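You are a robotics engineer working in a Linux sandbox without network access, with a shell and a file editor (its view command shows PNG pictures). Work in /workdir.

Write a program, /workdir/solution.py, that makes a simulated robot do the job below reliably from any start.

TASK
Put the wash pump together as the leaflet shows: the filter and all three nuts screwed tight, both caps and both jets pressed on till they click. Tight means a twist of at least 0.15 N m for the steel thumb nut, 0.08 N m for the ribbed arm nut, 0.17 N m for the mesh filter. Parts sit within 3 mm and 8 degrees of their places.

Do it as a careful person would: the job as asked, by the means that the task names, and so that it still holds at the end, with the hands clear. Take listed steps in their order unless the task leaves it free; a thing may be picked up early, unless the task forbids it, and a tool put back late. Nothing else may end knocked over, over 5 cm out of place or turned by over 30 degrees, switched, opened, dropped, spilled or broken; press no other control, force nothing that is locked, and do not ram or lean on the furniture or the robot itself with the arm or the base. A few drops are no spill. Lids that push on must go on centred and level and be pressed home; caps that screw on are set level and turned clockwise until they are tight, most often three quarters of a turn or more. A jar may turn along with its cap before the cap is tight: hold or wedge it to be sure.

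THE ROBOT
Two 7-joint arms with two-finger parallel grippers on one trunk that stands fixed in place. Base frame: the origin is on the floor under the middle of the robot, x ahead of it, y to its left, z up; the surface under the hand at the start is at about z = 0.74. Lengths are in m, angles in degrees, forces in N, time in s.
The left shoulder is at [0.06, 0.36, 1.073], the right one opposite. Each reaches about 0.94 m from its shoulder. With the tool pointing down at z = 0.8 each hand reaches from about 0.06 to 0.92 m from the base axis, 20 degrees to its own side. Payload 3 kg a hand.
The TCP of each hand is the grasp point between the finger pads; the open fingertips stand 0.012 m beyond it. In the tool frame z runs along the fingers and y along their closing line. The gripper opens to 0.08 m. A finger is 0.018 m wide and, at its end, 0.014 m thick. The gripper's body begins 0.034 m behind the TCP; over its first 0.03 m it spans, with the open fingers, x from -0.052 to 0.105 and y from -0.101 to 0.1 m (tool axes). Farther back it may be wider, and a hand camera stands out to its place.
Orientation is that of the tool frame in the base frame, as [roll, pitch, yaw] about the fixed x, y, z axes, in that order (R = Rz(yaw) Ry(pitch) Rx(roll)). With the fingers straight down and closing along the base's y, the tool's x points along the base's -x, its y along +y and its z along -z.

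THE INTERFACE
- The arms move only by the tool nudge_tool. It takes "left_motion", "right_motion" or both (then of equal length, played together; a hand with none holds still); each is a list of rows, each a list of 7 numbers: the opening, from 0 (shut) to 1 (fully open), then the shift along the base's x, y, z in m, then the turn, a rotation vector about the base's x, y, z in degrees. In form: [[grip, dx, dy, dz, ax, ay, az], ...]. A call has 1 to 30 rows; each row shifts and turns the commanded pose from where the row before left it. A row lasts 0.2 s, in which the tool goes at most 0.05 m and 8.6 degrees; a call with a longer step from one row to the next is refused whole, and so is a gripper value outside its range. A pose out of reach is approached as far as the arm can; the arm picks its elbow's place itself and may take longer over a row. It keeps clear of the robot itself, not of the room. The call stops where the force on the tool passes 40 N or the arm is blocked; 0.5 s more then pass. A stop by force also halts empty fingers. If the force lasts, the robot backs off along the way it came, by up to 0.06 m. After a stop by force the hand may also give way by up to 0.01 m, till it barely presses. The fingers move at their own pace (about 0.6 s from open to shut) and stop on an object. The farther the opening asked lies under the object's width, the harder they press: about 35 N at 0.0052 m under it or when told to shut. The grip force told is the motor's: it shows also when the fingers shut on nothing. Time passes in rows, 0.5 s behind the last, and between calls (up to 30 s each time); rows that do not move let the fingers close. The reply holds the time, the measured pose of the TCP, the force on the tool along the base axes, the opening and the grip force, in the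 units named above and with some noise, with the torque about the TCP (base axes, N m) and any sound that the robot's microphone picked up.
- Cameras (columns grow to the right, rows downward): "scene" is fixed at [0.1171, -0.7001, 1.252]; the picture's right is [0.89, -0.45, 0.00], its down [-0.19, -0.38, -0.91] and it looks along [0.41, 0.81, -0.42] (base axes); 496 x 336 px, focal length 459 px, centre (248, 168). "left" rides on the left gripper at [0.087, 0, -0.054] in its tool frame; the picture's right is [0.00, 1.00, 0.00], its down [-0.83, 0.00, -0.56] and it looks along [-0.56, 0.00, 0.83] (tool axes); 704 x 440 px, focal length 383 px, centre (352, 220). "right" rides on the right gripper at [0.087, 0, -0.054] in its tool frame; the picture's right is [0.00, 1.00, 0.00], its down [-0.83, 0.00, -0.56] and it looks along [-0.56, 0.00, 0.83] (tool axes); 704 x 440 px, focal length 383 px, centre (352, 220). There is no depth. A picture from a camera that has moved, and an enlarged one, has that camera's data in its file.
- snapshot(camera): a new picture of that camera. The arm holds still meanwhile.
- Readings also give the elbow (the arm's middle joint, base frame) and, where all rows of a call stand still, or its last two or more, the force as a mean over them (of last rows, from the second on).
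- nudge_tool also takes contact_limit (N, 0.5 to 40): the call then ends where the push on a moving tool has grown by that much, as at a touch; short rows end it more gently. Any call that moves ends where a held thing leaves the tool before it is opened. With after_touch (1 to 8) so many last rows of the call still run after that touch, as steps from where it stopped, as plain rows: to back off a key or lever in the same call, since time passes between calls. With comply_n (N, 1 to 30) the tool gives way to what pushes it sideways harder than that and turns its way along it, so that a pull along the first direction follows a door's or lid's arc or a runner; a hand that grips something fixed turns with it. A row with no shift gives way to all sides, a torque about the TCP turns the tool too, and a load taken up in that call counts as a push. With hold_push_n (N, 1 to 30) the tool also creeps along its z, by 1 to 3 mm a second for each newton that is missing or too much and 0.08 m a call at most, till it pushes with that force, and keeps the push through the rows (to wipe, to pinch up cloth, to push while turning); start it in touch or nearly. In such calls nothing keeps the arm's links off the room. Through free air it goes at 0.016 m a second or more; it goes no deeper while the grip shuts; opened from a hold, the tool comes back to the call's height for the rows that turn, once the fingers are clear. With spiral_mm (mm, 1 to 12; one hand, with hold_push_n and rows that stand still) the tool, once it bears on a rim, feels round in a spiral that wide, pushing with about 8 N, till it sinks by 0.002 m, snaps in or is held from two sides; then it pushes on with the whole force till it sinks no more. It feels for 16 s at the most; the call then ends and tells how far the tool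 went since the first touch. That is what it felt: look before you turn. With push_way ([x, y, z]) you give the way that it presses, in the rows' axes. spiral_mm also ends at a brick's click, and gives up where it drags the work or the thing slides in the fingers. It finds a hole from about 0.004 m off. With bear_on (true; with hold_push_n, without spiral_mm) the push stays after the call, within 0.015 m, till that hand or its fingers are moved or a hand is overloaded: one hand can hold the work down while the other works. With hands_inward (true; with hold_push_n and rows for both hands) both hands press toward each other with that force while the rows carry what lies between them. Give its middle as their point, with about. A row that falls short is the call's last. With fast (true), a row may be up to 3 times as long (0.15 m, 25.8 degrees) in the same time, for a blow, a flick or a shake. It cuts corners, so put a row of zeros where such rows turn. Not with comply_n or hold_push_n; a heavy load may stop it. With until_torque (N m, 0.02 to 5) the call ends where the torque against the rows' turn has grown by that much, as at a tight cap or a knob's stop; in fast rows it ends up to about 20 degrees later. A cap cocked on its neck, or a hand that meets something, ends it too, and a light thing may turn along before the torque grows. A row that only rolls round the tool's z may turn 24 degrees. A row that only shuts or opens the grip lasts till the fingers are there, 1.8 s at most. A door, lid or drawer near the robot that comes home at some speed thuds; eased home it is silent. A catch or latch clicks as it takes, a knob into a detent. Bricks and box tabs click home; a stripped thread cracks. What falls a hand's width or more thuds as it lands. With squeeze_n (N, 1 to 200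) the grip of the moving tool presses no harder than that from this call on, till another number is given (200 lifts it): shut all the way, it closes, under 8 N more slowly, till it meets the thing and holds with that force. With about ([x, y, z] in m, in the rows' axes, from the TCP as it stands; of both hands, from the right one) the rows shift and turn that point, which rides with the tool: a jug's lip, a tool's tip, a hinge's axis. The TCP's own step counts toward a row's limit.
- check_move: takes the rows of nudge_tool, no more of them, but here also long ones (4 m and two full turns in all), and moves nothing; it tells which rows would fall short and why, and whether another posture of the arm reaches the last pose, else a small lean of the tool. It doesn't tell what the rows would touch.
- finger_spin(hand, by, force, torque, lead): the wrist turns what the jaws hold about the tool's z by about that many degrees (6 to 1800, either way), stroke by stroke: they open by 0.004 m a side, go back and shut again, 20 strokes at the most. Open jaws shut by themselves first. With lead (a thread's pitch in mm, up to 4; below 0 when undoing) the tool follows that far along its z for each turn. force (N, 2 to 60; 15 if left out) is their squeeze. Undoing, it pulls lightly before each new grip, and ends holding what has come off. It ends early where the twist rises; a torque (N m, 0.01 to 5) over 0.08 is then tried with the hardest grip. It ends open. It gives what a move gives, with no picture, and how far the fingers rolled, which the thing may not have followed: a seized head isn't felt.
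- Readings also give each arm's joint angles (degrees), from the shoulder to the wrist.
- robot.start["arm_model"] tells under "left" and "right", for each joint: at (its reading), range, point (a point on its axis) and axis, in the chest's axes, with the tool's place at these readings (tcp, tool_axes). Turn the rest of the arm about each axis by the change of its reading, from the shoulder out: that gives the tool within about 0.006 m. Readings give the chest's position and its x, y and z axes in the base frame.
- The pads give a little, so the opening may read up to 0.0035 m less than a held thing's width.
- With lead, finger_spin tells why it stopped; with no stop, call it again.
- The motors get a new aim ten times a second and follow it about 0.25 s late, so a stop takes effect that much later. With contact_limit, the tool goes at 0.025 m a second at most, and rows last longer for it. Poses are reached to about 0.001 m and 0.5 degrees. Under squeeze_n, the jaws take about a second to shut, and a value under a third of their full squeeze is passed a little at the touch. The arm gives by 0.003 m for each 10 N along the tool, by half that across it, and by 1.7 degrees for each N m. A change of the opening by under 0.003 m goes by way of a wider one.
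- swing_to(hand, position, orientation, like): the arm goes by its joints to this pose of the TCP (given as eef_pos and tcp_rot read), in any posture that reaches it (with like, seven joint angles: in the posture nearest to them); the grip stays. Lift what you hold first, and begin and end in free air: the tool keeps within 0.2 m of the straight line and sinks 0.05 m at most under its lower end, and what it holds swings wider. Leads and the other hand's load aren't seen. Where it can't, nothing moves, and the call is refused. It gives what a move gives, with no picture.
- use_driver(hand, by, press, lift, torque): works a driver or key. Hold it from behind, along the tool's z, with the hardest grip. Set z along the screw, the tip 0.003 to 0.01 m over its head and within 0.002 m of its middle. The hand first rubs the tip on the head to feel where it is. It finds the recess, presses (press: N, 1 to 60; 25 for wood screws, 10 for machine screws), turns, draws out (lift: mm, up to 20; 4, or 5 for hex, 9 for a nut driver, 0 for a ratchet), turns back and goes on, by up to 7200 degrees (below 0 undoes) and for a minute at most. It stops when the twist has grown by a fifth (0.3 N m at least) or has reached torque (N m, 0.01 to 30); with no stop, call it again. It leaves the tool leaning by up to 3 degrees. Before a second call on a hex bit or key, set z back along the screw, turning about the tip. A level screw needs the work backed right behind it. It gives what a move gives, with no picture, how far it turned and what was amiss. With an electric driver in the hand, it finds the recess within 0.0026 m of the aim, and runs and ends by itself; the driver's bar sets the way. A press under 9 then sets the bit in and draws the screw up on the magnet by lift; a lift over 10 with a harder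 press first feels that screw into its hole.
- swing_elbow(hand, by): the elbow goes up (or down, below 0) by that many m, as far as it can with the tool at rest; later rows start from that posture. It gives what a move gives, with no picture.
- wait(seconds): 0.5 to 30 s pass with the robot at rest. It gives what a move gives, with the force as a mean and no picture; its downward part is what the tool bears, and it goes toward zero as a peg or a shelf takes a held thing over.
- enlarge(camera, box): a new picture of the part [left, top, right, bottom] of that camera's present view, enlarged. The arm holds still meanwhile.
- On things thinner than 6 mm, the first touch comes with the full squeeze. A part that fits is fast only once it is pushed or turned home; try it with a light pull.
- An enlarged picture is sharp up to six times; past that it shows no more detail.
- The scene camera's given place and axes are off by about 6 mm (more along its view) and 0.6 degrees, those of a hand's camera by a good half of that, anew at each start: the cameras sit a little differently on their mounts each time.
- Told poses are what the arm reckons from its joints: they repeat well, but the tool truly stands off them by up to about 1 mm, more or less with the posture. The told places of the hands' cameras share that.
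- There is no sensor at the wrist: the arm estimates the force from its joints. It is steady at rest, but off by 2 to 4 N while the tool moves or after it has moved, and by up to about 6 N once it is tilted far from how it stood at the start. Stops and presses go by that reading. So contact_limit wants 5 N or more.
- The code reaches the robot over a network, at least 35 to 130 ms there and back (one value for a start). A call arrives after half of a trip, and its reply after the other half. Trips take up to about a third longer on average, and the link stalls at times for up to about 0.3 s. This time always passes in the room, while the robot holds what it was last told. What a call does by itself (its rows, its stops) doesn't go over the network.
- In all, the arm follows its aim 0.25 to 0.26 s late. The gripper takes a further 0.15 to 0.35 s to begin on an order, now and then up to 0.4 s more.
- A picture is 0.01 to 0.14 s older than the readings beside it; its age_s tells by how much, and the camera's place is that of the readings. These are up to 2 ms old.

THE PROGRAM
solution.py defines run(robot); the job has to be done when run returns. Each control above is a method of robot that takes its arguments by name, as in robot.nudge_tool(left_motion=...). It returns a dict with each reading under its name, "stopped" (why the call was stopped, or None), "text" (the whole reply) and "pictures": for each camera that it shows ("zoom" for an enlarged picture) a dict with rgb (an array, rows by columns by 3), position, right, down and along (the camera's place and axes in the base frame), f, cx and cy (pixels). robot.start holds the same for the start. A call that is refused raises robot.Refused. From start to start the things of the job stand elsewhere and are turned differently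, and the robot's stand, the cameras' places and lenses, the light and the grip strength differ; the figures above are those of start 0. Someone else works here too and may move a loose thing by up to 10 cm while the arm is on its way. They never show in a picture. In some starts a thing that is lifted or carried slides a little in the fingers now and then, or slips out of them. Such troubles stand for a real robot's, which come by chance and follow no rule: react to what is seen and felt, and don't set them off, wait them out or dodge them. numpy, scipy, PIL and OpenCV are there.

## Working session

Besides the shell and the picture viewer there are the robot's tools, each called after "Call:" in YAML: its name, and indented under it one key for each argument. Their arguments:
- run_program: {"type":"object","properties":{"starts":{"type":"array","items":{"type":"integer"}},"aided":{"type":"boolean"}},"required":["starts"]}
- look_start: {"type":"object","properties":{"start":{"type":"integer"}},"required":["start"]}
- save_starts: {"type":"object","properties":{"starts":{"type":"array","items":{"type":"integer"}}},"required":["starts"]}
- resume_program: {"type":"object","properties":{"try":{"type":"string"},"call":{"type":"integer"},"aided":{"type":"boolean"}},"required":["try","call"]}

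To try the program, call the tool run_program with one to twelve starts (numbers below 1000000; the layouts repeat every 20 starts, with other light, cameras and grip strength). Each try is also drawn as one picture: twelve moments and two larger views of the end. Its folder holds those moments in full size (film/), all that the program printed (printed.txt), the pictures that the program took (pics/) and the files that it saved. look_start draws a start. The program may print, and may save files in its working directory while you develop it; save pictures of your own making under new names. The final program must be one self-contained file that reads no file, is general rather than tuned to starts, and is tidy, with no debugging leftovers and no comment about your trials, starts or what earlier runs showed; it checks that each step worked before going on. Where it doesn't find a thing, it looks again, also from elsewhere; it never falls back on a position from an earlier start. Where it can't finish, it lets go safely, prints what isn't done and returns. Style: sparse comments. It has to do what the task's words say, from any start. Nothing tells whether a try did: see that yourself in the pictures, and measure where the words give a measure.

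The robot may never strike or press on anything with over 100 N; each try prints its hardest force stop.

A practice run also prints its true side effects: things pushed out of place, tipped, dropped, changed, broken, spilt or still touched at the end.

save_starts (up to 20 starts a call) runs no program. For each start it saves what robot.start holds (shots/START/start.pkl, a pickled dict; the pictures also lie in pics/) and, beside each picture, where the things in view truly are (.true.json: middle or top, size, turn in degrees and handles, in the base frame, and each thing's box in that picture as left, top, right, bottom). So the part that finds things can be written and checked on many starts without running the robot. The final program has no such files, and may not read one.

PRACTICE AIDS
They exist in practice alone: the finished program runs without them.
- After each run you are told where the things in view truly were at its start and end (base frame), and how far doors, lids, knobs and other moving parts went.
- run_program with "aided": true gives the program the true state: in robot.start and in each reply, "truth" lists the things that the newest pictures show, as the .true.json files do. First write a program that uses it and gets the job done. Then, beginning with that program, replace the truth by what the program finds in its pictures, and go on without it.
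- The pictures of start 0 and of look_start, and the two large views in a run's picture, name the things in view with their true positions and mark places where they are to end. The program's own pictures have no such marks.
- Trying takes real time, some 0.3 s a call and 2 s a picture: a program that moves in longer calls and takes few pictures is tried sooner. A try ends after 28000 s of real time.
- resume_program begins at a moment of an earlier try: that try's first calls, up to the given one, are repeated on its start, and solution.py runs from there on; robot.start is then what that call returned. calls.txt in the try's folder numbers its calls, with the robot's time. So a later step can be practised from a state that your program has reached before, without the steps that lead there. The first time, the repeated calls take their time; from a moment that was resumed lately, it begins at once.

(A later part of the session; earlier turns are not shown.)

```bash
cd /workdir && cat src/b_view.py src/c_hand.py
```

```text
# ---------------------------------------------------------------- seeing

# A hand's frame is its tool frame turned over: z is up, and x points away from the camera.
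FLIP = np.diag([-1.0, 1.0, -1.0, 1.0])
MOUNT = np.array([[0, 0.8269, 0.5624, -86.6], [1, 0, 0, 0], [0, 0.5624, -0.8269, 54.0], [0, 0, 0, 1]])
WIDTH, HEIGHT, FOCUS = 704, 440, 382.6


def sample(image, uv):
    uv = np.asarray(uv, np.float32)
    return cv2.remap(image, uv[..., 0], uv[..., 1], cv2.INTER_LINEAR, borderMode=cv2.BORDER_REPLICATE)


def edge_field(image, floor):
    """Each pixel's edge direction as a doubled angle, of length near 1 where the edge is clear."""
    gx = cv2.Sobel(image, cv2.CV_32F, 1, 0, scale=1 / 8)
    gy = cv2.Sobel(image, cv2.CV_32F, 0, 1, scale=1 / 8)
    xx, xy, yy = (gx * gx).sum(2), (gx * gy).sum(2), (gy * gy).sum(2)
    return np.dstack([xx - yy, 2 * xy]) / (xx + yy + floor ** 2)[..., None]


def doubled(normals):
    return np.stack([normals[..., 0] ** 2 - normals[..., 1] ** 2, 2 * normals[..., 0] * normals[..., 1]], -1)


class View:
    """A picture from a hand's camera."""

    def __init__(self, hand, picture):
        self.hand, self.tool, self.gap = hand, hand.pose, hand.gap
        self.rgb, self.f = np.asarray(picture["rgb"]), picture["f"]
        self.centre = np.array([picture["cx"], picture["cy"]]) - 0.5
        self.masked = np.zeros(self.rgb.shape[:2], np.uint8)
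        self.image = cv2.GaussianBlur(self.rgb.astype(np.float32), (0, 0), 0.8)
        self.grain = max(float(np.median(norm(self.image[::3, 1::3][:, :200] - self.image[::3, ::3][:, :200], axis=2))), 0.5)

    @property
    def camera(self):
        return self.tool @ self.hand.mount

    @cached_property
    def tints(self):
        """Each pixel's brightness, red and blue against the mat's, as logarithms."""
        logs = np.log(self.image + 12)
        green = logs[..., 1] - (logs[..., 0] + logs[..., 2]) / 2
        mat = (green > 0.075) & (green < 0.22)
        logs = logs - np.median(logs[mat] if mat.any() else logs[0], axis=0)
        return np.dstack([logs.mean(2), logs[..., 0] - logs[..., 1], logs[..., 2] - logs[..., 1]])

    @cached_property
    def open_pixels(self):
        """The pixels that no finger covers."""
        rows, cols = self.rgb.shape[:2]
        rays = grid((2, 2), (cols, rows), 4, 0.0)
        rays = np.dstack([(rays[..., :2] - self.centre) / self.f, np.ones(rays.shape[:2])]) * 300
        shown = self.shows(apply(self.camera, rays.reshape(-1, 3)), 2.5).reshape(rays.shape[:2])
        return cv2.resize(shown.astype(np.uint8), (cols, rows), interpolation=cv2.INTER_NEAREST)

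    def from_hand(self):
        """This view in the hand's own frame."""
        view = copy.copy(self)
        view.tool = np.eye(4)
        return view

    def aim_point(self):
        """Where the camera's axis meets the table."""
        camera = self.camera
        return camera[:2, 3] + camera[:2, 2] * (TABLE - camera[2, 3]) / camera[2, 2]

    def project(self, points):
        local = apply(inv(self.camera), points)
        return self.centre + self.f * local[..., :2] / np.maximum(local[..., 2:], 1.0)

    def pixel(self, point):
        """The size of a pixel at that point."""
        return max(apply(inv(self.camera), point)[2], 30.0) / self.f

    def shows(self, points, margin=0.5):
        """Which points lie in the picture and not behind a finger."""
        uv = self.project(points)
        seen = (uv > 3).all(1) & (uv < np.array(self.rgb.shape[1::-1]) - 4).all(1)
        local, eye = apply(inv(self.tool), points), self.hand.mount[:3, 3]
        for half, inner, outer, low, high in ((9, 0, 15, -12, 5), (10, 7, 21, 5, 14), (11, 10, 27, 14, 40)):
            for side in (1, -1):
                ys = sorted([side * (self.gap / 2 + inner - margin), side * (self.gap / 2 + outer + margin)])
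                near, far, _ = cross_box(local, eye, [-half - margin, ys[0], low - margin], [half + margin, ys[1], high])
                seen &= far <= near
        return seen

    def edges_of(self, shape, pose, screens=()):
        """The shape's edge points that this view should show, in the shape's frame."""
        eye = self.camera[:3, 3]
        edges = shape.edges_from(apply(inv(pose), eye))
        edges = edges[self.shows(apply(pose, edges[:, :3]))]
        for other, place in [(shape, pose), *screens]:
            edges = edges[~other.hides(apply(inv(place) @ pose, edges[:, :3]), apply(inv(place), eye))]
        return edges

    def trace(self, edges, pose):
        """Pixels of edge points, and the edges' normals in the picture."""
        uv = self.project(apply(pose, edges[:, :3]))
        along = self.project(apply(pose, edges[:, :3] + 0.1 * edges[:, 3:])) - uv
        along /= norm(along, axis=1, keepdims=True) + 1e-9
        return uv, np.stack([along[:, 1], -along[:, 0]], 1)

    def nearest_edges(self, uv, normals, reach):
        """How far along each normal the picture has an edge, in pixels; nan where it has none."""
        steps = np.arange(-np.ceil(reach) - 1, np.ceil(reach) + 1.1, 0.5)
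        lines = uv[:, None] + steps[:, None] * normals[:, None]
        along = 1.5 * np.stack([-normals[:, 1], normals[:, 0]], 1)[:, None]
        left, middle, right = (sample(self.image, lines + k * along) for k in (-1, 0, 1))
        profile = (left + middle + right) / 3
        slope = norm(profile[:, 2:] - profile[:, :-2], axis=2)
        skew = norm(left - right, axis=2)[:, 2:-2] / 3
        before, here, after, steps = slope[:, :-2], slope[:, 1:-1], slope[:, 2:], steps[2:-2]
        peaks = (here >= before) & (here > after) & (here > 2.2 * self.grain) & (skew < 0.55 * here)
        merit = peaks * np.sqrt(here) * np.exp(-0.5 * (steps / (0.6 * reach)) ** 2)
        best = np.arange(len(uv)), merit.argmax(1)
        bend = np.minimum(before[best] - 2 * here[best] + after[best], -1e-6)
        return np.where(peaks[best], steps[best[1]] + 0.25 * (before[best] - after[best]) / bend, np.nan)


def search(view, shape, pose, span, turns=(0.0,), screens=()):
    """The best match of the shape among level shifts of up to span and the given turns."""
    pixel = view.pixel(pose[:3, 3])
    step = max(span / 14, pixel)
    field = cv2.GaussianBlur(edge_field(view.image, 3 * view.grain + 2), (0, 0), 0.6 * step / pixel)
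    ticks = np.arange(-np.ceil(span / step), np.ceil(span / step) + 1) * step
    shifts = np.stack(np.meshgrid(ticks, ticks, [0.0]), -1).reshape(-1, 3)
    best, best_pose = -1.0, pose
    for turn in turns:
        trial = pose @ frame(yaw=turn)
        edges = view.edges_of(shape, trial, screens)
        if len(edges) < 20:
            continue
        edges = edges[::len(edges) // 160 + 1]
        normals = view.trace(edges, trial)[1]
        uv = view.project(apply(trial, edges[:, :3]) + shifts[:, None])
        scores = (sample(field, uv) * doubled(normals)).sum(2).mean(1)
        if scores.max() > best:
            best, best_pose = scores.max(), moved(trial, shifts[scores.argmax()])
    return best_pose


def fit(views, shape, pose, slack, reach=2.0, screens=()):
    """Pulls the shape's edges onto the pictures'. slack tells how far the pose may be off: three shifts
    and three turns along the base's axes. Returns the pose and the share of the edges that were found."""
    slack = np.maximum(slack, 1e-4)
    total, share = np.zeros(6), 0.0
    for turn, span in enumerate(np.geomspace(reach, 0.25, 7)):
        now = moved(pose, total[:3], total[3:])
        if turn % 3 == 0:
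            seen = [(view, view.edges_of(shape, now, screens)) for view in views]
            seen = [(view, edges) for view, edges in seen if len(edges) >= 12]
        if not seen:
            return pose, 0.0
        rows, gaps, spans = [], [], []
        for view, edges in seen:
            pixel = view.pixel(now[:3, 3])
            uv, normals = view.trace(edges, now)
            nudged = [view.project(apply(moved(now, d[:3], d[3:]), edges[:, :3])) for d in 0.01 * np.eye(6)]
            rows.append(((np.stack(nudged) - uv) * normals).sum(2).T * pixel / 0.01)
            gaps.append(view.nearest_edges(uv, normals, max(span / pixel, 1.2)) * pixel)
            spans.append(np.full(len(edges), max(span, 1.2 * pixel)))
        rows, gaps, spans = np.vstack(rows), np.concatenate(gaps), np.concatenate(spans)
        found, step = np.isfinite(gaps), np.zeros(6)
        rows, gaps, spans = rows[found], gaps[found], spans[found]
        for _ in range(5):
            weights = 4000 / len(found) / (1 + ((gaps - rows @ step) / (0.4 * spans)) ** 2)
            step = np.linalg.solve(rows.T @ (rows * weights[:, None]) + np.diag(slack ** -2),
                                   rows.T @ (weights * gaps) - total / slack ** 2)
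        total += step
        share = np.sum(abs(gaps - rows @ step) < 0.8 * spans) / len(found)
    return moved(pose, total[:3], total[3:]), share


# ---------------------------------------------------------------- moving

REST = ((0, 0, 0), (0, 0, 0))


class Hand:
    """One arm with its gripper and camera."""

    def __init__(self, robot, name, readings):
        self.robot, self.name, self.readings = robot, name, readings
        self.side = 1 if name == "left" else -1
        self.shoulder = 1000 * np.add(robot.start["arm_model"][name]["point"][0], robot.start["chest position"])
        self.mount, self.calibrated, self.clicked, self.failures = MOUNT, False, False, []
        self.rest = frame(380, 500 * self.side, TABLE + 320)
        self.opening, self.yaw, self.aim, self.start = self.gap, 0.0, self.pose, self.pose

    @property
    def pose(self):
        pose = np.eye(4)
        pose[:3, :3] = Rotation.from_euler("xyz", self.readings[self.name + "_tcp_rot"], degrees=True).as_matrix()
        pose[:3, 3] = self.position
        return pose @ FLIP

    @property
    def position(self):
        return 1000 * np.array(self.readings[self.name + "_eef_pos"])

    @property
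    def gap(self):
        return 1000 * self.readings[self.name + "_finger_gap"]

    @property
    def force(self):
        return np.array(self.readings[self.name + "_ft_force"])

    def distance(self, point):
        return norm(np.asarray(point)[..., :2] - self.shoulder[:2], axis=-1)

    def strain(self, point, turns=0.0):
        """How unwillingly the arm works at that point, turned so far from its easy yaw."""
        distance = self.distance(point)
        awkward = 0.003 * max(distance - 730, 0) ** 2 + 0.004 * max(305 - distance, 0) ** 2
        crossed = 0.12 * max(-self.side * point[1] - 240, 0)
        failed = [heading(pose) - self.easy_yaw(point) for pose in self.failures if norm(pose[:2, 3] - point[:2]) < 50]
        again = np.any([abs(wrap(turns - turn)) < 35 for turn in failed], axis=0)
        return 0.004 * distance + awkward + crossed + (turns / 90) ** 2 + 5 * len(failed) + 6 * again

    def easy_yaw(self, point):
        """The yaw at that point which puts the wrist in the middle of its range."""
        dx, dy = np.asarray(point)[:2] - self.shoulder[:2]
        return np.degrees(np.arctan2(dy, dx)) - 45 * self.side

    def within_reach(self, pose):
        """The pose, shifted if the arm would be stretched or folded up there."""
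        x, y, z = apply(inv(pose), self.shoulder)
        to_wrist = np.hypot(np.hypot(x, y) - 88, z - 207)
        excess = to_wrist - np.clip(to_wrist, 240, 690)
        return moved(pose, (self.shoulder - pose[:3, 3]) * [1, 1, 0] * excess / self.distance(pose[:3, 3]))

    def call(self, control, **arguments):
        reply = getattr(self.robot, control)(**arguments)
        self.readings.update({key: value for key, value in reply.items() if key.startswith(("left_", "right_"))})
        for sound in re.findall(r"snap|pop", " ".join(re.findall(r"heard:.*", reply["text"]))):
            self.clicked = sound == "snap"
        return reply

    def play(self, rows, **options):
        """Runs rows of (shift, turn), or of (shift, turn, opening)."""
        table = []
        for shift, turn, *opening in rows:
            self.opening = float(np.clip(opening[0] if opening else self.opening, 0, 80))
            table.append([self.opening / 80, *(np.array(shift) / 1000).tolist(), *np.array(turn, float).tolist()])
        for first in range(0, len(table), 30):
            reply = self.call("nudge_tool", **{self.name + "_motion": table[first:first + 30]}, **options)
            for shift, turn, *_ in rows[first:first + 30]:
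                self.aim = moved(self.aim, shift, turn)
            self.follow(reply["stopped"] or options.keys() & {"hold_push_n", "comply_n"})
            if reply["stopped"]:
                break
        return reply

    def follow(self, anew):
        """Keeps track of the commanded pose: sticking joints scatter the measured one around it."""
        pose = self.pose
        shift, turn = pose[:3, 3] - self.aim[:3, 3], turn_between(self.aim, pose)
        gain = 1.0 if anew or norm(shift) > 2.5 or norm(turn) > 2 else 0.2
        self.aim = moved(self.aim, gain * shift, gain * turn)
        wrist = self.readings[self.name + "_joint angles"][6]
        guess = self.easy_yaw(pose[:3, 3]) + self.side * (wrist + 45)
        self.yaw = guess + wrap(heading(pose) - guess)

    def rows_to(self, *poses, pace=48.0):
        """Rows through the poses; each yaw is reached the way that the wrist can go."""
        rows, pose, yaw = [], self.aim, self.yaw
        for goal in poses:
            easy = self.easy_yaw(goal[:3, 3])
            spin = wrap(heading(goal) - yaw)
            if abs(yaw + spin - easy) > 165:
                spin = easy + wrap(heading(goal) - easy) - yaw
            lean = turn_between(moved(pose, turn=(0, 0, spin)), goal)
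            shift = goal[:3, 3] - pose[:3, 3]
            count = int(max(norm(shift) / pace, np.hypot(spin, norm(lean)) / 8.2)) + 1
            start = pose
            for k in np.arange(1, count + 1) / count:
                step = moved(moved(start, turn=(0, 0, spin)), turn=k * lean)
                step = moved(step, k * shift, (0, 0, (k - 1) * spin))
                rows.append((step[:3, 3] - pose[:3, 3], turn_between(pose, step)))
                pose = step
            yaw += spin
        return rows

    def move(self, *poses, opening=None, pace=48.0, **options):
        if opening is not None:
            self.opening = min(opening, 80.0)
        return self.play(self.rows_to(*poses, pace=pace) + [REST] * (not options), **options)

    def is_at(self, pose):
        return norm(self.position - pose[:3, 3]) < 4 and norm(turn_between(self.pose, pose)) < 3

    def swing(self, pose):
        angles = Rotation.from_matrix((pose @ FLIP)[:3, :3]).as_euler("xyz", degrees=True)
        self.call("swing_to", hand=self.name, position=(pose[:3, 3] / 1000).tolist(), orientation=angles.tolist())
        self.follow(True)

    def grip(self, opening, **options):
        return self.play([(*REST, opening)], **options)

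    def look(self, points=None, margin=6.0):
        """A picture, enlarged to the given points if there are any."""
        if points is not None:
            local = apply(inv(self.pose @ self.mount), points)
            uv = np.array([WIDTH, HEIGHT]) / 2 + FOCUS * local[:, :2] / np.maximum(local[:, 2:], 1)
            size = np.ptp(uv, axis=0) + 2 * margin * FOCUS / max(local[:, 2].min(), 30)
            size = np.array([WIDTH, HEIGHT]) * max(size[0] / WIDTH, size[1] / HEIGHT, 0.25)
            if size[0] < 0.9 * WIDTH:
                corner = np.clip((uv.min(0) + uv.max(0) - size) / 2, 0, np.array([WIDTH, HEIGHT]) - size)
                box = [int(v) for v in (*corner, *(corner + size))]
                return View(self, self.call("enlarge", camera=self.name, box=box)["pictures"]["zoom"])
        return View(self, self.call("snapshot", camera=self.name)["pictures"][self.name])


def aimed_at(point, distance, yaw, pitch=0.0):
    """The hand's pose that has the point in the middle of the picture."""
    pose = frame(yaw=yaw, pitch=pitch)
    return moved(pose, np.asarray(point) - apply(pose @ MOUNT, (0, 0, distance)))


def corners(shape, pose):
    x, y = shape.half
    return apply(pose, [(i * x, j * y, z) for i in (1, -1) for j in (1, -1) for z in (0, shape.height)])
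```

```bash
cd /workdir && cat src/d_find.py src/e_plan.py; cat dev/log.py dev/hooks.py dev/res.py
```

```text
# ---------------------------------------------------------------- finding things on the mat

# The heights at which a thing shows its outline best, and its colour against the mat's: brightness, red, blue.
LOOKS = {
    "housing": ([30.0], (0.0, 0.08, 0.17)),
    "seal": ([8.0], (-0.5, 0.44, -0.11)),
    "impeller": ([2.0], (0.15, 0.1, 0.08)),
    "impeller cap": ([9.5], (-0.15, 0.39, 0.67)),
    "cover": ([3.8], (-0.4, -0.32, 0.6)),
    "thumb nut": ([17.8], (0.3, 0.09, 0.13)),
    "valve": ([13.6, 33.5], (-1.1, 0.04, 0.08)),
    "valve cap": ([23.8], (0.03, 0.58, 0.35)),
    "filter": ([45.6], (-0.85, 0.07, 0.11)),
    "strainer": ([22.6], (0.25, -0.01, 0.2)),
    "thrust ring": ([9.8], (0.0, 0.19, -0.75)),
    "spray arm": ([9.1], (0.4, 0.09, 0.13)),
    "arm nut": ([14.6], (-0.65, 0.09, 0.14)),
    "jet": ([10.2], (-0.15, 0.5, -0.46)),
}
AREA = np.array([[120.0, -620.0], [1040.0, 620.0]])


def likeness(tints, colour):
    off = tints - np.float32(colour)
    spread = 0.045 + 0.2 * np.hypot(*colour[1:])
    return np.exp(-0.5 * ((off[..., 0] / 0.4) ** 2 + (off[..., 1] ** 2 + off[..., 2] ** 2) / spread ** 2))


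def bare(tints):
    """How surely each pixel shows the mat."""
    off = np.hypot(tints[..., 1] + tints[..., 2], 0.6 * (tints[..., 1] - tints[..., 2]))
    return np.clip((0.15 - off) / 0.05, 0, 1) * (tints[..., 0] > -0.8)


def grid(low, high, cell, z):
    xs, ys = np.arange(low[0], high[0], cell), np.arange(low[1], high[1], cell)
    return np.stack(np.meshgrid(xs, ys, [z]), -1)[:, :, 0]


def flattened(view, points):
    """Where the points of a level grid lie in the picture, and which of them it shows."""
    uv = view.project(points).astype(np.float32)
    return uv, cv2.remap(view.open_pixels, uv[..., 0], uv[..., 1], cv2.INTER_NEAREST) > 0


def stencils(shape, level, cell, yaw):
    """The thing's outline, face and surround at that height, as seen from above."""
    size = int((norm(shape.half) if shape.period else shape.radius) / cell + 12 / cell)
    points = grid([-size * cell] * 2, [(size + 0.5) * cell] * 2, cell, level - 0.7)
    face = shape.holds(apply(frame(yaw=-yaw), points)).astype(np.uint8)
    edges = shape.edges[abs(shape.edges[:, 2] - level) < 1.6]
    places, along = apply(frame(yaw=yaw), edges[:, :3]), apply(frame(yaw=yaw), edges[:, 3:])
    outline = np.zeros(face.shape + (2,), np.float32)
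    np.add.at(outline, tuple(np.round(places[:, 1::-1] / cell + size).astype(int).T), -doubled(along[:, :2]) / len(edges))
    body = cv2.fillConvexPoly(face.copy(), cv2.convexHull(cv2.findNonZero(face)), 1)
    away = cv2.distanceTransform(1 - body, cv2.DIST_L2, 3) * cell
    surround = (away > 3) & (away < 9)
    return outline, np.float32(face / face.sum()), np.float32(surround / surround.sum())


def match(views, shape, colour, points, cell, yaws):
    """How well the thing would explain the pictures at each point of a level grid, and at which yaw."""
    layers, counts = np.zeros(points.shape[:2] + (4,), np.float32), np.full(points.shape[:2], 1e-3, np.float32)
    for view in views:
        uv, seen = flattened(view, points)
        seen &= sample(view.masked, uv) == 0
        tints = sample(view.tints, uv)
        field = edge_field(sample(view.image, uv), 3 * view.grain + 2)
        layers += np.dstack([field, likeness(tints, colour), bare(tints)]) * seen[..., None]
        counts += seen
    layers = [np.ascontiguousarray(layers[..., k] / counts) for k in range(4)]
    best, best_yaw = np.zeros(counts.shape, np.float32), np.zeros(counts.shape)
    for yaw in yaws:
        outline, face, surround = stencils(shape, points[0, 0, 2] - TABLE, cell, yaw)
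        edge = sum(cv2.filter2D(layers[k], -1, np.ascontiguousarray(outline[..., k])) for k in (0, 1))
        score = np.maximum(edge, 0) * cv2.filter2D(layers[2], -1, face) * (0.25 + cv2.filter2D(layers[3], -1, surround))
        best_yaw[score > best] = yaw
        best = np.maximum(best, score)
    return best, best_yaw


def spot(views, name, count=5):
    """The likeliest places of a thing in one hand's pictures, as (score, pose)."""
    shape, (levels, colour) = SHAPES[name], LOOKS[name]
    cell, yaws = (2.5, range(0, shape.period, 4)) if shape.period >= 180 else (1.25, [0])
    middles = np.array([view.aim_point() for view in views])
    low, high = np.maximum(middles.min(0) - 330, AREA[0]), np.minimum(middles.max(0) + 330, AREA[1])
    scores = 1.0
    for level in levels:
        points = grid(low, high, cell, TABLE + level)
        score, yaw = match(views, shape, colour, points, cell, yaws)
        scores = scores * cv2.dilate(score, np.ones((len(levels),) * 2)) ** (1 / len(levels))
    found = []
    for _ in range(count):
        row, col = np.unravel_index(scores.argmax(), scores.shape)
        found.append((float(scores[row, col]), frame(*points[row, col, :2], TABLE, yaw[row, col])))
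        cv2.circle(scores, (int(col), int(row)), int(max(shape.half.min(), 14) / cell), 0, -1)
    return found


def resting_pose(views, part, screens):
    """Tries each way in which the part can lie, or else lean on something. Returns its place on the table,
    its pose there and the share of its edges that were found."""
    # The inner edges on the two ends count several times: often they alone tell the ends apart.
    marked, matches = copy.copy(part.shape), []
    r, z = norm(marked.edges[:, :2], axis=1), marked.edges[:, 2]
    telling = (r < marked.radius - 1.5) & (np.minimum(z, marked.height - z) < 1)
    marked.edges = np.vstack([marked.edges] + [marked.edges[telling]] * 3)
    propped = [part.shape.leaning(lean) for lean in (15, 30, 45, 60, 120, 140, 160) if part.shape.period < 180]
    for k, rest in enumerate(part.shape.rests + propped):
        if k == len(part.shape.rests) and max(match[3] for match in matches) > 0.5:
            break
        shape, lying = Assembly([(marked, rest)], frame()), 5 < tilt(rest) < 170
        turns = range(0, 360, 12) if lying else range(0, part.shape.period or 1, 3)
        for view in views:
            start = search(view, shape, part.pose, 24, turns, screens)
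            for turn in (0, 180)[:1 + lying]:
                place, share = fit(views, shape, start @ frame(yaw=turn), (3, 3, 0.7, 2, 2, 8), 2.5, screens)
                count = sum(len(other.edges_of(shape, place, screens)) for other in views)
                matches.append(((share - 0.28) * count, upright(place, TABLE), rest, share))
    return max(matches, key=lambda match: match[0])[1:]


# ---------------------------------------------------------------- keeping clear

def silhouettes(view, things, margin):
    """The pixels that the things cover, with a margin in mm."""
    mask = np.zeros(view.rgb.shape[:2], np.uint8)
    for shape, pose in things:
        feet = shape.tops * [1, 1, 0]
        uv = view.project(apply(pose, np.vstack([shape.tops, feet])))
        hull = cv2.convexHull(np.clip(uv, -3000, 3000).astype(np.int32))
        cv2.fillConvexPoly(mask, hull, 1)
        cv2.polylines(mask, [hull], True, 1, int(min(2 * margin / view.pixel(pose[:3, 3]), 99)) + 1)
    return mask


class Terrain:
    """The mat, and whatever stands on or beside it that is not part of the job."""
    CELL = 4.0

    def __init__(self, views, things):
        self.cells = grid(*AREA, self.CELL, TABLE)
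        mat, strange, shown = np.zeros((3, *self.cells.shape[:2]), bool)
        for view in views:
            seen, empty, known = self.read(view, things)
            mat, strange, shown = mat | seen & empty, strange | seen & ~empty & ~known, shown | seen
        blocked = cv2.morphologyEx(np.uint8(~mat & (strange | ~shown)), cv2.MORPH_OPEN, np.ones((2, 2), np.uint8))
        self.free = blocked == 0

        # What rises behind the mat may be a leaning leaflet; what lies beside it is taken for a mound.
        index = np.arange(blocked.shape[1])
        last_free = np.maximum.accumulate(np.where(self.free, index, -1), axis=1)
        behind = np.where(last_free < 0, 0, index - last_free)
        beside = cv2.distanceTransform(blocked, cv2.DIST_L2, 3)
        across = self.free.sum(1, keepdims=True) * self.CELL > 200
        depth = np.where(across, behind, beside) * self.CELL
        heights = np.minimum(np.where(across, 18, -4) + 1.5 * depth, 270)
        self.tops = (self.cells + heights[..., None] * [0, 0, 1])[depth > 0]

    def read(self, view, things):
        uv, seen = flattened(view, self.cells)
        return seen, sample(bare(view.tints), uv) > 0.5, sample(silhouettes(view, things, 4), uv) > 0

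    def changed(self, view, things, near):
        """Whether the picture shows something new on the mat near that point."""
        seen, empty, known = self.read(view, things)
        doubtful = cv2.dilate(np.uint8(~self.free), np.ones((19, 19), np.uint8)) > 0
        new = seen & ~empty & ~known & ~doubtful & (norm(self.cells[..., :2] - near[:2], axis=2) < 120)
        # Glare has a strange colour too, but no sharp outline.
        colours = np.ascontiguousarray(view.tints[..., 1:])
        sharp = norm(cv2.morphologyEx(colours, cv2.MORPH_GRADIENT, np.ones((5, 5), np.uint8)), axis=2) > 0.11
        sharp = cv2.dilate(np.uint8(sharp & (silhouettes(view, things, 4) == 0)), np.ones((15, 15), np.uint8))
        new = cv2.erode(np.uint8(new), np.ones((3, 3), np.uint8)) > 0
        return np.sum(new & (sample(sharp, flattened(view, self.cells)[0]) > 0)) >= 2

    def forget(self, part):
        """Clears what a fallen part has added to the obstacles."""
        reach = np.hypot(part.shape.half.min(), part.shape.height / 2) + 8
        self.tops = self.tops[norm(self.tops[:, :2] - part.place[:2], axis=1) > reach]
        self.free |= norm(self.cells[..., :2] - part.place[:2], axis=2) <= reach

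    def room(self, things):
        """Each cell's distance from the nearest thing or edge."""
        free = np.uint8(self.free)
        for shape, pose in things:
            cols, rows = np.round((apply(pose, shape.tops)[:, :2] - AREA[0]) / self.CELL).astype(int).T
            free[np.clip(rows, 0, free.shape[0] - 1), np.clip(cols, 0, free.shape[1] - 1)] = 0
        return cv2.distanceTransform(free, cv2.DIST_L2, 5) * self.CELL


def hand_boxes(opening):
    """The hand's underside: from x, to x, from |y|, to |y|, height."""
    inner = opening / 2
    return np.array([(-9, 9, inner, inner + 14.5, -12), (-10, 10, inner, inner + 21, 5), (-11, 11, inner, inner + 27, 14),
                     (-21, 21, 0, 102, 34), (-33, 33, 0, 105, 56), (28, 53, 0, 18, 42), (-106, -73, 0, 23, 46),
                     (-75, 0, 0, 16, 60), (-55, 55, 0, 55, 100)])


def clearances(tops, point, opening, yaws, sight=0.0, pitch=0.0):
    """The room that the hand has at that point for each yaw, up to 12 mm. Whatever would
    hide a thing of radius sight from the camera counts against it as well."""
    tops = tops - point
    tops = tops[(np.hypot(tops[:, 0], tops[:, 1]) < 125 + 2 * abs(pitch)) & (tops[:, 2] > -20)]
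    x0, x1, y0, y1, low = hand_boxes(opening).T[..., None]
    rooms = []
    for yaw in yaws:
        x, y, z = apply(inv(frame(yaw=yaw, pitch=pitch)), tops).T
        dx, dy = np.maximum(np.maximum(x0 - x, x - x1), 0), np.maximum(np.maximum(y0 - abs(y), abs(y) - y1), 0)
        gaps = np.sqrt(dx ** 2 + dy ** 2 + (2 * np.maximum(low - z, 0)) ** 2)
        room = gaps.min(initial=12.0) - 2 * np.log1p(np.sum(gaps == 0))
        hidden = (abs(y) < sight) & (x < -sight) & (x > -90) & (z > -x - sight - 12)
        rooms.append(room * (1 - 0.4 * min(hidden.sum() / 12, 1)) if room > 0 else room)
    return np.array(rooms)


def lowest(pitch):
    """The least height of the hand over the table at that pitch."""
    return TABLE + 2 + 12 * np.cos(np.radians(pitch)) + 9 * np.sin(np.radians(abs(pitch)))


def safe_height(tops, pose, opening, load):
    """The height at which the hand, placed and turned like the pose, clears everything.
    load is the radius of what it holds and how far that hangs down."""
    tops = tops[norm(tops[:, :2] - pose[:2, 3], axis=1) < 140]
    x, y, z = apply(frame(yaw=-heading(pose)), tops - [*pose[:2, 3], 0]).T
    x0, x1, _, y1, low = np.vstack([hand_boxes(opening), (-load[0], load[0], 0, load[0], -load[1])]).T[..., None]
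    under = (x > x0 - 15) & (x < x1 + 15) & (abs(y) < y1 + 15)
    return (z - low)[under].max(initial=TABLE + max(load[1], 12)) + 22

# ======== dev log
import traceback
T0 = time.time(); LOG = open('log.txt', 'w', buffering=1); CALLS = [0]; STATE = {}
def log(*a): print('%4d t%.0f' % (CALLS[0], STATE.get('clock', 0)), *a, file=LOG)
def say(*a): log(*a); print(*a)
_call = Hand.call
def call(h, control, **kw):
    try: r = _call(h, control, **kw)
    except Exception as e:
        log('REFUSED', control, e); raise
    CALLS[0] += 1; STATE['clock'] = r.get('clock', STATE.get('clock', 0))
    if r.get('truth'): STATE['truth'] = r['truth']
    if control not in ('snapshot', 'enlarge'):
        extra = [l for l in r['text'].split('\n') if not l.startswith(('left_', 'right_', 'chest', 'clock', 'stopped', 'stops so')) and 'joints allow' not in l]
        rows = kw.get(h.name + '_motion', [])
        log('   ', h.name[0], control[:5], len(rows), {k: v for k, v in kw.items() if 'motion' not in k and k != 'hand'} or '', show(h.pose), 'gap %.1f/%.0f' % (h.gap, r[h.name + '_grip_force']), r[h.name + '_ft_force'], r[h.name + '_ft_torque'], (r['stopped'] or '')[:90], [e[:160] for e in extra] or '')
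    return r
Hand.call = call
def truth(name, near=None):
    c = [(p, t) for t in STATE.get('truth', []) for n, p in true_poses([t]) if n == name]
    if not c: return '-'
    p, t = min(c, key=lambda c: norm(c[0][:3, 3] - near) if near is not None else 0)
    return 'TRUE(%.0f %.0f %.0f yaw %.0f tilt %.0f)' % (*p[:3, 3], heading(p), t['tilt'])
_fit2 = fit
def fit(views, shape, pose, slack, reach=2.0, screens=()):
    out, share = _fit2(views, shape, pose, slack, reach, screens)
    name = ([k for k, s in SHAPES.items() if s is shape] + ['housing'])[0]
    inhand = np.allclose(views[0].tool, np.eye(4))
    world = JOB[0].hand.pose @ out if inhand else out
    log('    fit#%d v%d' % (_count[0], getattr(views[0], 'n', 0)), name, show(out), '%.2f' % share, show(world) if inhand else '', truth(name, world[:3, 3]))
    return out, share
JOB = [None]
_rp = resting_pose
def resting_pose(views, part, screens):
    global fit
    keep, fit = fit, _fit
    try: r = _rp(views, part, screens)
    finally: fit = keep
    log('  resting v%d share %.2f' % (views[-1].n, r[2])); return r
def traced(name, after=None):
    f = getattr(Job, name)
    def g(s, *a, **k):
        JOB[0] = s; log(name, *[getattr(x, 'name', '') for x in a])
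        try: r = f(s, *a, **k)
        except Exception as e:
            log('  !', name, repr(e)); raise
        if after: after(s, r, *a)
        return r
    setattr(Job, name, g)
traced('locate', lambda s, r, p: log('  rest', None if r is None else round(tilt(r)), show(p.pose), truth(p.name, p.place)))
traced('bench', lambda s, r, p: log('  bench', show(r)))
for n in ('stand_up', 'shift', 'survey', 'put_down', 'press_with_fingertips', 'set_on_anew', 'line_up_arm', 'draw_off'): traced(n)
traced('screw', lambda s, r, *a: (log if r else say)('  tight', r, truth('housing')))
traced('calibrate', lambda s, r: log('  mount', np.round(s.hand.mount[:3, 3] - MOUNT[:3, 3], 2), np.round(turn_between(MOUNT, s.hand.mount), 2)))
traced('find_parts', lambda s, r, g: [log('  found', t.name, show(t.pose)) for t in s.loose])
traced('pick', lambda s, r, *a: log('  grasp', show(s.grasp), 'seen', show(s.grasp_seen)))
traced('check_grasp', lambda s, r: log('  grasp', show(s.grasp), 'seen', show(s.grasp_seen)))
traced('insert', lambda s, r, step: log('  depth %.1f' % s.depth(step)))
traced('press', lambda s, r: log('  clicked', r))
traced('inspect', lambda s, r, step: (log('  over %.2f' % r), STATE.__setitem__('over', r)))
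_do = Job.do
def do(s, step):
    JOB[0] = s
    ok = _do(s, step)
    (log if ok else say)('%s %s %s over %.1f call %d t%.0f real %.0f' % ('ok  ' if ok else 'FAIL', step.name, s.hand.name[0], STATE.get('over', 99), CALLS[0], STATE['clock'], time.time() - T0))
    pickle.dump(dict(todo=len(s.todo) - 1, pump=[(t.name, t.pose) for t in s.pump], loose=[(t.name, t.pose) for t in s.loose], terrain=s.terrain and s.terrain.__dict__, hand=s.hand.name,
                     mounts=[h.mount for h in s.hands]), open('state_%d.pkl' % CALLS[0], 'wb'))
    return ok or (GO_ON and any(t.name == step.name for t in s.pump))
Job.do = do
GO_ON = False
_look = Hand.look
def look(h, *a, **k):
    v = _look(h, *a, **k); v.n = STATE['views'] = STATE.get('views', 0) + 1
    if SAVE:
        os.makedirs('views', exist_ok=True); s = JOB[0]
        pickle.dump(dict(hand=h.name, tool=v.tool, gap=v.gap, mount=h.mount, png=cv2.imencode('.png', v.rgb, [cv2.IMWRITE_PNG_COMPRESSION, 1])[1], f=v.f, cx=v.centre[0] + .5, cy=v.centre[1] + .5, truth=STATE.get('truth'),
            pump=[(t.name, t.pose) for t in s.pump], loose=[(t.name, t.pose) for t in s.loose], held=s.held and (s.held.name, s.grasp)), open('views/%d.pkl' % v.n, 'wb'))
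    return v
Hand.look = look
_changed = Terrain.changed
def changed(t, view, things, near):
    r = _changed(t, view, things, near)
    if r:
        log('  changed v%d' % view.n); pickle.dump(t.__dict__, open('views/%d_terrain.pkl' % view.n, 'wb'))
    return r
Terrain.changed = changed
START = int(os.getcwd().split('start')[-1]) if 'start' in os.getcwd() else -1
_run = run
def run(robot):
    try: _run(robot)
    except Exception:
        log(traceback.format_exc()); print(traceback.format_exc()[-400:])


# ======== dev hooks
import os, pickle, time
_fit = fit
_count = [0]
SAVE = True
def overlay(view, shape, pose, screens=(), col=(255, 0, 0), im=None):
    im = view.rgb.copy() if im is None else im
    e = view.edges_of(shape, pose, screens)
    if len(e):
        for u, v in view.project(apply(pose, e[:, :3])):
            cv2.circle(im, (int(u * 16), int(v * 16)), 9, col, -1, cv2.LINE_AA, 4)
    return im
def fit(views, shape, pose, slack, reach=2.0, screens=()):
    out, share = _fit(views, shape, pose, slack, reach, screens)
    if SAVE:
        name = ([k for k, s in SHAPES.items() if s is shape] + ['housing'])[0].replace(' ', '')
        _count[0] += 1
        im = np.ascontiguousarray(overlay(views[-1], shape, out, screens)[::-1, ::-1, ::-1])
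        cv2.putText(im, '%.2f' % share, (3, 430), 0, 0.6, (0, 255, 255), 2)
        os.makedirs('fits', exist_ok=True); cv2.imwrite('fits/%03d_%s.jpg' % (_count[0], name), im)
    return out, share
def show(T):
    return '(%.2f %.2f %.2f | %.2f %.2f %.1f)' % (*T[:3, 3], np.degrees(-T[1, 2]), np.degrees(T[0, 2]), heading(T))
NAMES = {'pump housing': 'housing', 'shaft seal': 'seal', 'pump impeller': 'impeller', 'pump cover': 'cover', 'spare spray arm': 'spray arm', 'drain valve': 'valve',
         'coarse strainer': 'strainer', 'steel thumb nut': 'thumb nut', 'ribbed arm nut': 'arm nut', 'spray jet': 'jet', 'mesh filter': 'filter'}
def true_poses(T):
    out = []
    for t in T:
        n = NAMES.get(t['name'], t['name'])
        P = frame(t['centre'][0] * 1000, t['centre'][1] * 1000, t['foot_top_z'][0] * 1000, t['yaw'])
        if n == 'housing': P = P @ frame(0, -10)
        out.append((n, P))
    return out

# ======== restore a Job from a state file
def restore(robot, path):
    d = pickle.load(open(path, 'rb'))
    s = Job(robot); JOB[0] = s
    s.todo = STEPS[len(STEPS) - d['todo']:]
    s.pump = [Thing(*t) for t in d['pump']]; s.loose = [Thing(*t) for t in d['loose']]
    s.terrain = Terrain.__new__(Terrain); s.terrain.__dict__.update(d['terrain'])
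    for h, m in zip(s.hands, d['mounts']):
        h.mount, h.calibrated = m, True; h.follow(True)
    s.hand = [h for h in s.hands if h.name == d['hand']][0]; s.stale = False
    return s
```

```bash
cd /workdir; ls runs | tail -14; grep -n "fetch\|pick \|insert\|  ! \|ok  \|FAIL\|put_down\|survey" runs/040_start1020/log.txt | sed -n 20,70p; ls runs/040_start1020
```

```text
039_start178
039_start179
040_start1012
040_start1013
040_start1014
040_start1015
040_start1016
040_start1017
040_start1018
040_start1019
040_start1020
040_start1021
040_start1022
040_start1023
475: 281 t517 pick valve valve
485: 289 t524 insert valve
508: 302 t538 ok   valve l over 0.2 call 302 t538 real 1102
509: 302 t538 pick valve cap valve cap
519: 310 t546 insert valve cap
560: 332 t569 ok   valve cap l over -0.5 call 332 t569 real 1205
563: 334 t575 pick filter filter
574: 343 t584 insert filter
578: 346 t590   ! insert Trouble('it left the fingers')
579: 346 t590 survey
616: 366 t630   ! inspect Trouble('the filter is not on the pump')
617: 366 t630 survey
637: 380 t650 survey
656: 393 t675 survey
675: 406 t700 survey
694: 419 t724 survey
713: 432 t749 survey
732: 445 t775 survey
751: 458 t801 FAIL filter l over -0.5 call 458 t801 real 1568
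calls.txt
film
film.png
fits
log.txt
pics
printed.txt
solution.py
state_120.pkl
state_142.pkl
state_210.pkl
state_279.pkl
state_302.pkl
state_332.pkl
state_458.pkl
state_64.pkl
state_94.pkl
views
```

```bash
cd /workdir && grep -n "ok  \|screw\|tight\|fit#.* housing" runs/040_start1018/log.txt | cut -c1-130 | awk 'NR%1==0' | tail -75
```

```text
174:  73 t110     fit#100 v32 housing (568.02 -16.52 740.07 | 0.12 -0.10 -86.7) 0.77  -
176:  75 t111     fit#101 v33 housing (567.70 -16.37 740.47 | 0.22 0.14 -86.7) 0.77  -
188:  81 t117     fit#106 v35 housing (567.87 -16.42 740.32 | 0.22 0.11 -86.8) 0.75  -
202:  88 t126     fit#111 v37 housing (568.25 -16.59 739.91 | 0.04 -0.32 -86.7) 0.78  -
206:  89 t126 ok   impeller l over 0.4 call 89 t126 real 220
220: 100 t136     fit#118 v43 housing (568.11 -16.59 740.18 | 0.20 -0.21 -86.6) 0.78  -
222: 102 t138     fit#119 v44 housing (568.03 -16.44 739.88 | 0.20 -0.14 -86.6) 0.76  -
243: 114 t151     fit#124 v46 housing (567.95 -16.48 740.14 | 0.19 -0.11 -86.7) 0.80  -
247: 115 t151 ok   impeller cap l over 0.4 call 115 t151 real 268
262: 127 t163     fit#131 v52 housing (567.55 -16.34 739.83 | -0.02 -0.04 -86.7) 0.71  -
264: 129 t165     fit#132 v53 housing (567.83 -16.60 740.29 | 0.05 -0.01 -86.7) 0.70  -
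278: 136 t173     fit#137 v55 housing (567.89 -16.11 740.27 | 0.11 -0.05 -86.6) 0.72  -
282: 137 t173 ok   cover l over 0.0 call 137 t173 real 304
297: 149 t188     fit#144 v61 housing (568.57 -17.23 740.67 | -0.09 -0.08 -86.9) 0.74  -
299: 151 t190     fit#145 v62 housing (568.62 -16.51 740.44 | -0.06 -0.09 -86.9) 0.64  -
316: 161 t204     fit#150 v64 housing (568.13 -16.09 740.45 | 0.03 0.10 -86.6) 0.68  -
323: 162 t204 screw thumb nut  
362: 200 t340   tight True -
366: 203 t342     fit#156 v66 housing (568.19 -15.06 740.38 | -0.09 0.09 -87.9) 0.66  -
373: 204 t342 ok   thumb nut l over -0.5 call 204 t342 real 627
389: 217 t357     fit#166 v72 housing (567.87 -13.95 739.96 | 0.01 0.13 -87.9) 0.74  -
391: 219 t358     fit#167 v73 housing (567.54 -14.08 740.00 | 0.11 -0.02 -87.9) 0.67  -
406: 227 t368     fit#172 v75 housing (567.93 -13.40 740.59 | 0.32 0.06 -87.9) 0.70  -
413: 228 t368 screw thumb nut  
462: 276 t524   tight True -
466: 279 t526     fit#178 v77 housing (567.32 -13.65 740.02 | 0.12 -0.05 -89.7) 0.61  -
473: 280 t526 ok   thumb nut l over 0.3 call 280 t526 real 977
490: 294 t546     fit#188 v83 housing (566.86 -13.38 740.23 | -0.05 0.17 -89.9) 0.74  -
492: 296 t548     fit#189 v84 housing (566.82 -13.90 740.52 | -0.11 0.14 -90.1) 0.79  -
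506: 303 t556     fit#194 v86 housing (566.91 -13.75 740.38 | -0.15 0.13 -90.1) 0.77  -
510: 304 t556 ok   valve r over 0.4 call 304 t556 real 1025
524: 315 t572     fit#201 v92 housing (566.44 -13.41 740.32 | 0.14 0.21 -90.0) 0.75  -
526: 317 t573     fit#202 v93 housing (566.76 -13.73 740.78 | -0.03 0.10 -90.0) 0.78  -
550: 332 t590     fit#207 v95 housing (566.90 -13.96 740.62 | -0.18 0.13 -90.1) 0.77  -
555: 333 t590 ok   valve cap r over -0.3 call 333 t590 real 1141
569: 344 t603     fit#215 v101 housing (566.45 -13.52 740.11 | 0.20 0.14 -90.0) 0.75  -
571: 346 t604     fit#216 v102 housing (566.61 -13.87 740.25 | 0.02 0.09 -90.1) 0.78  -
586: 354 t616     fit#221 v104 housing (566.86 -14.60 740.27 | -0.18 -0.01 -90.1) 0.78  -
591: 355 t616 screw filter  
601: 364 t636   tight True -
605: 367 t638     fit#225 v106 housing (567.79 -13.07 739.47 | 0.77 -0.15 -92.6) 0.67  -
610: 368 t638 ok   filter r over 0.6 call 368 t638 real 1256
624: 379 t650     fit#233 v112 housing (567.92 -13.97 740.28 | 0.20 0.08 -92.8) 0.82  -
626: 381 t652     fit#234 v113 housing (568.09 -14.08 740.31 | 0.05 0.09 -92.8) 0.80  -
640: 388 t661     fit#239 v115 housing (567.90 -14.40 740.23 | -0.11 0.09 -92.9) 0.82  -
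644: 389 t661 ok   strainer r over 0.2 call 389 t661 real 1298
660: 402 t678     fit#246 v121 housing (568.40 -14.28 739.93 | 0.25 0.19 -92.3) 0.75  -
662: 404 t679     fit#247 v122 housing (568.46 -14.22 740.08 | 0.17 0.22 -92.3) 0.74  -
676: 411 t689     fit#252 v124 housing (568.34 -14.44 740.13 | 0.17 0.19 -92.3) 0.72  -
680: 412 t689 ok   thrust ring l over 0.1 call 412 t689 real 1345
720: 441 t724     fit#267 v135 housing (568.49 -14.18 739.98 | 0.29 0.12 -92.2) 0.72  -
722: 443 t726     fit#268 v136 housing (568.40 -14.23 740.20 | 0.26 0.17 -92.2) 0.76  -
736: 450 t735     fit#273 v138 housing (568.51 -14.46 740.06 | 0.18 0.20 -92.3) 0.72  -
741: 451 t735 ok   spray arm l over 0.5 call 451 t735 real 1424
757: 464 t754     fit#281 v144 housing (567.42 -14.21 740.46 | -0.07 0.36 -92.7) 0.69  -
760: 466 t756     fit#283 v145 housing (567.48 -14.20 740.45 | -0.11 0.32 -92.7) 0.70  -
776: 474 t764     fit#289 v147 housing (567.22 -13.68 740.35 | 0.08 0.13 -92.7) 0.71  -
785: 475 t764 screw arm nut  
804: 493 t842   tight True -
808: 496 t844     fit#297 v149 housing (567.74 -12.96 740.50 | -0.07 -0.11 -95.2) 0.33  -
809: 496 t844     fit#298 v149 housing (565.67 -12.05 740.03 | 0.13 0.52 -100.3) 0.44  -
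819: 497 t844 screw arm nut  
831: 508 t872   tight True -
835: 511 t874     fit#307 v151 housing (563.70 -10.02 740.41 | 0.08 0.15 -102.5) 0.37  -
836: 511 t874     fit#308 v151 housing (560.10 -8.96 740.40 | 0.12 0.29 -108.0) 0.74  -
845: 512 t874 ok   arm nut r over -0.0 call 512 t874 real 1729
861: 525 t894     fit#320 v157 housing (561.62 -9.30 739.77 | 0.31 0.21 -107.7) 0.71  -
864: 527 t896     fit#322 v158 housing (561.61 -9.75 739.72 | 0.09 0.22 -107.6) 0.73  -
884: 537 t907     fit#328 v160 housing (561.70 -9.75 739.89 | 0.16 0.18 -107.6) 0.70  -
897: 546 t917     fit#331 v162 housing (561.45 -9.80 740.26 | 0.16 0.21 -107.6) 0.73  -
901: 547 t917 ok   jet l over -0.2 call 547 t917 real 1825
916: 559 t932     fit#338 v168 housing (560.43 -9.47 740.30 | 0.51 0.18 -107.7) 0.80  -
919: 561 t933     fit#340 v169 housing (560.03 -9.68 740.34 | 0.31 0.26 -107.6) 0.76  -
940: 572 t945     fit#346 v171 housing (560.38 -9.63 740.56 | 0.32 0.24 -107.7) 0.80  -
944: 573 t945 ok   jet l over -0.5 call 573 t945 real 1889
```

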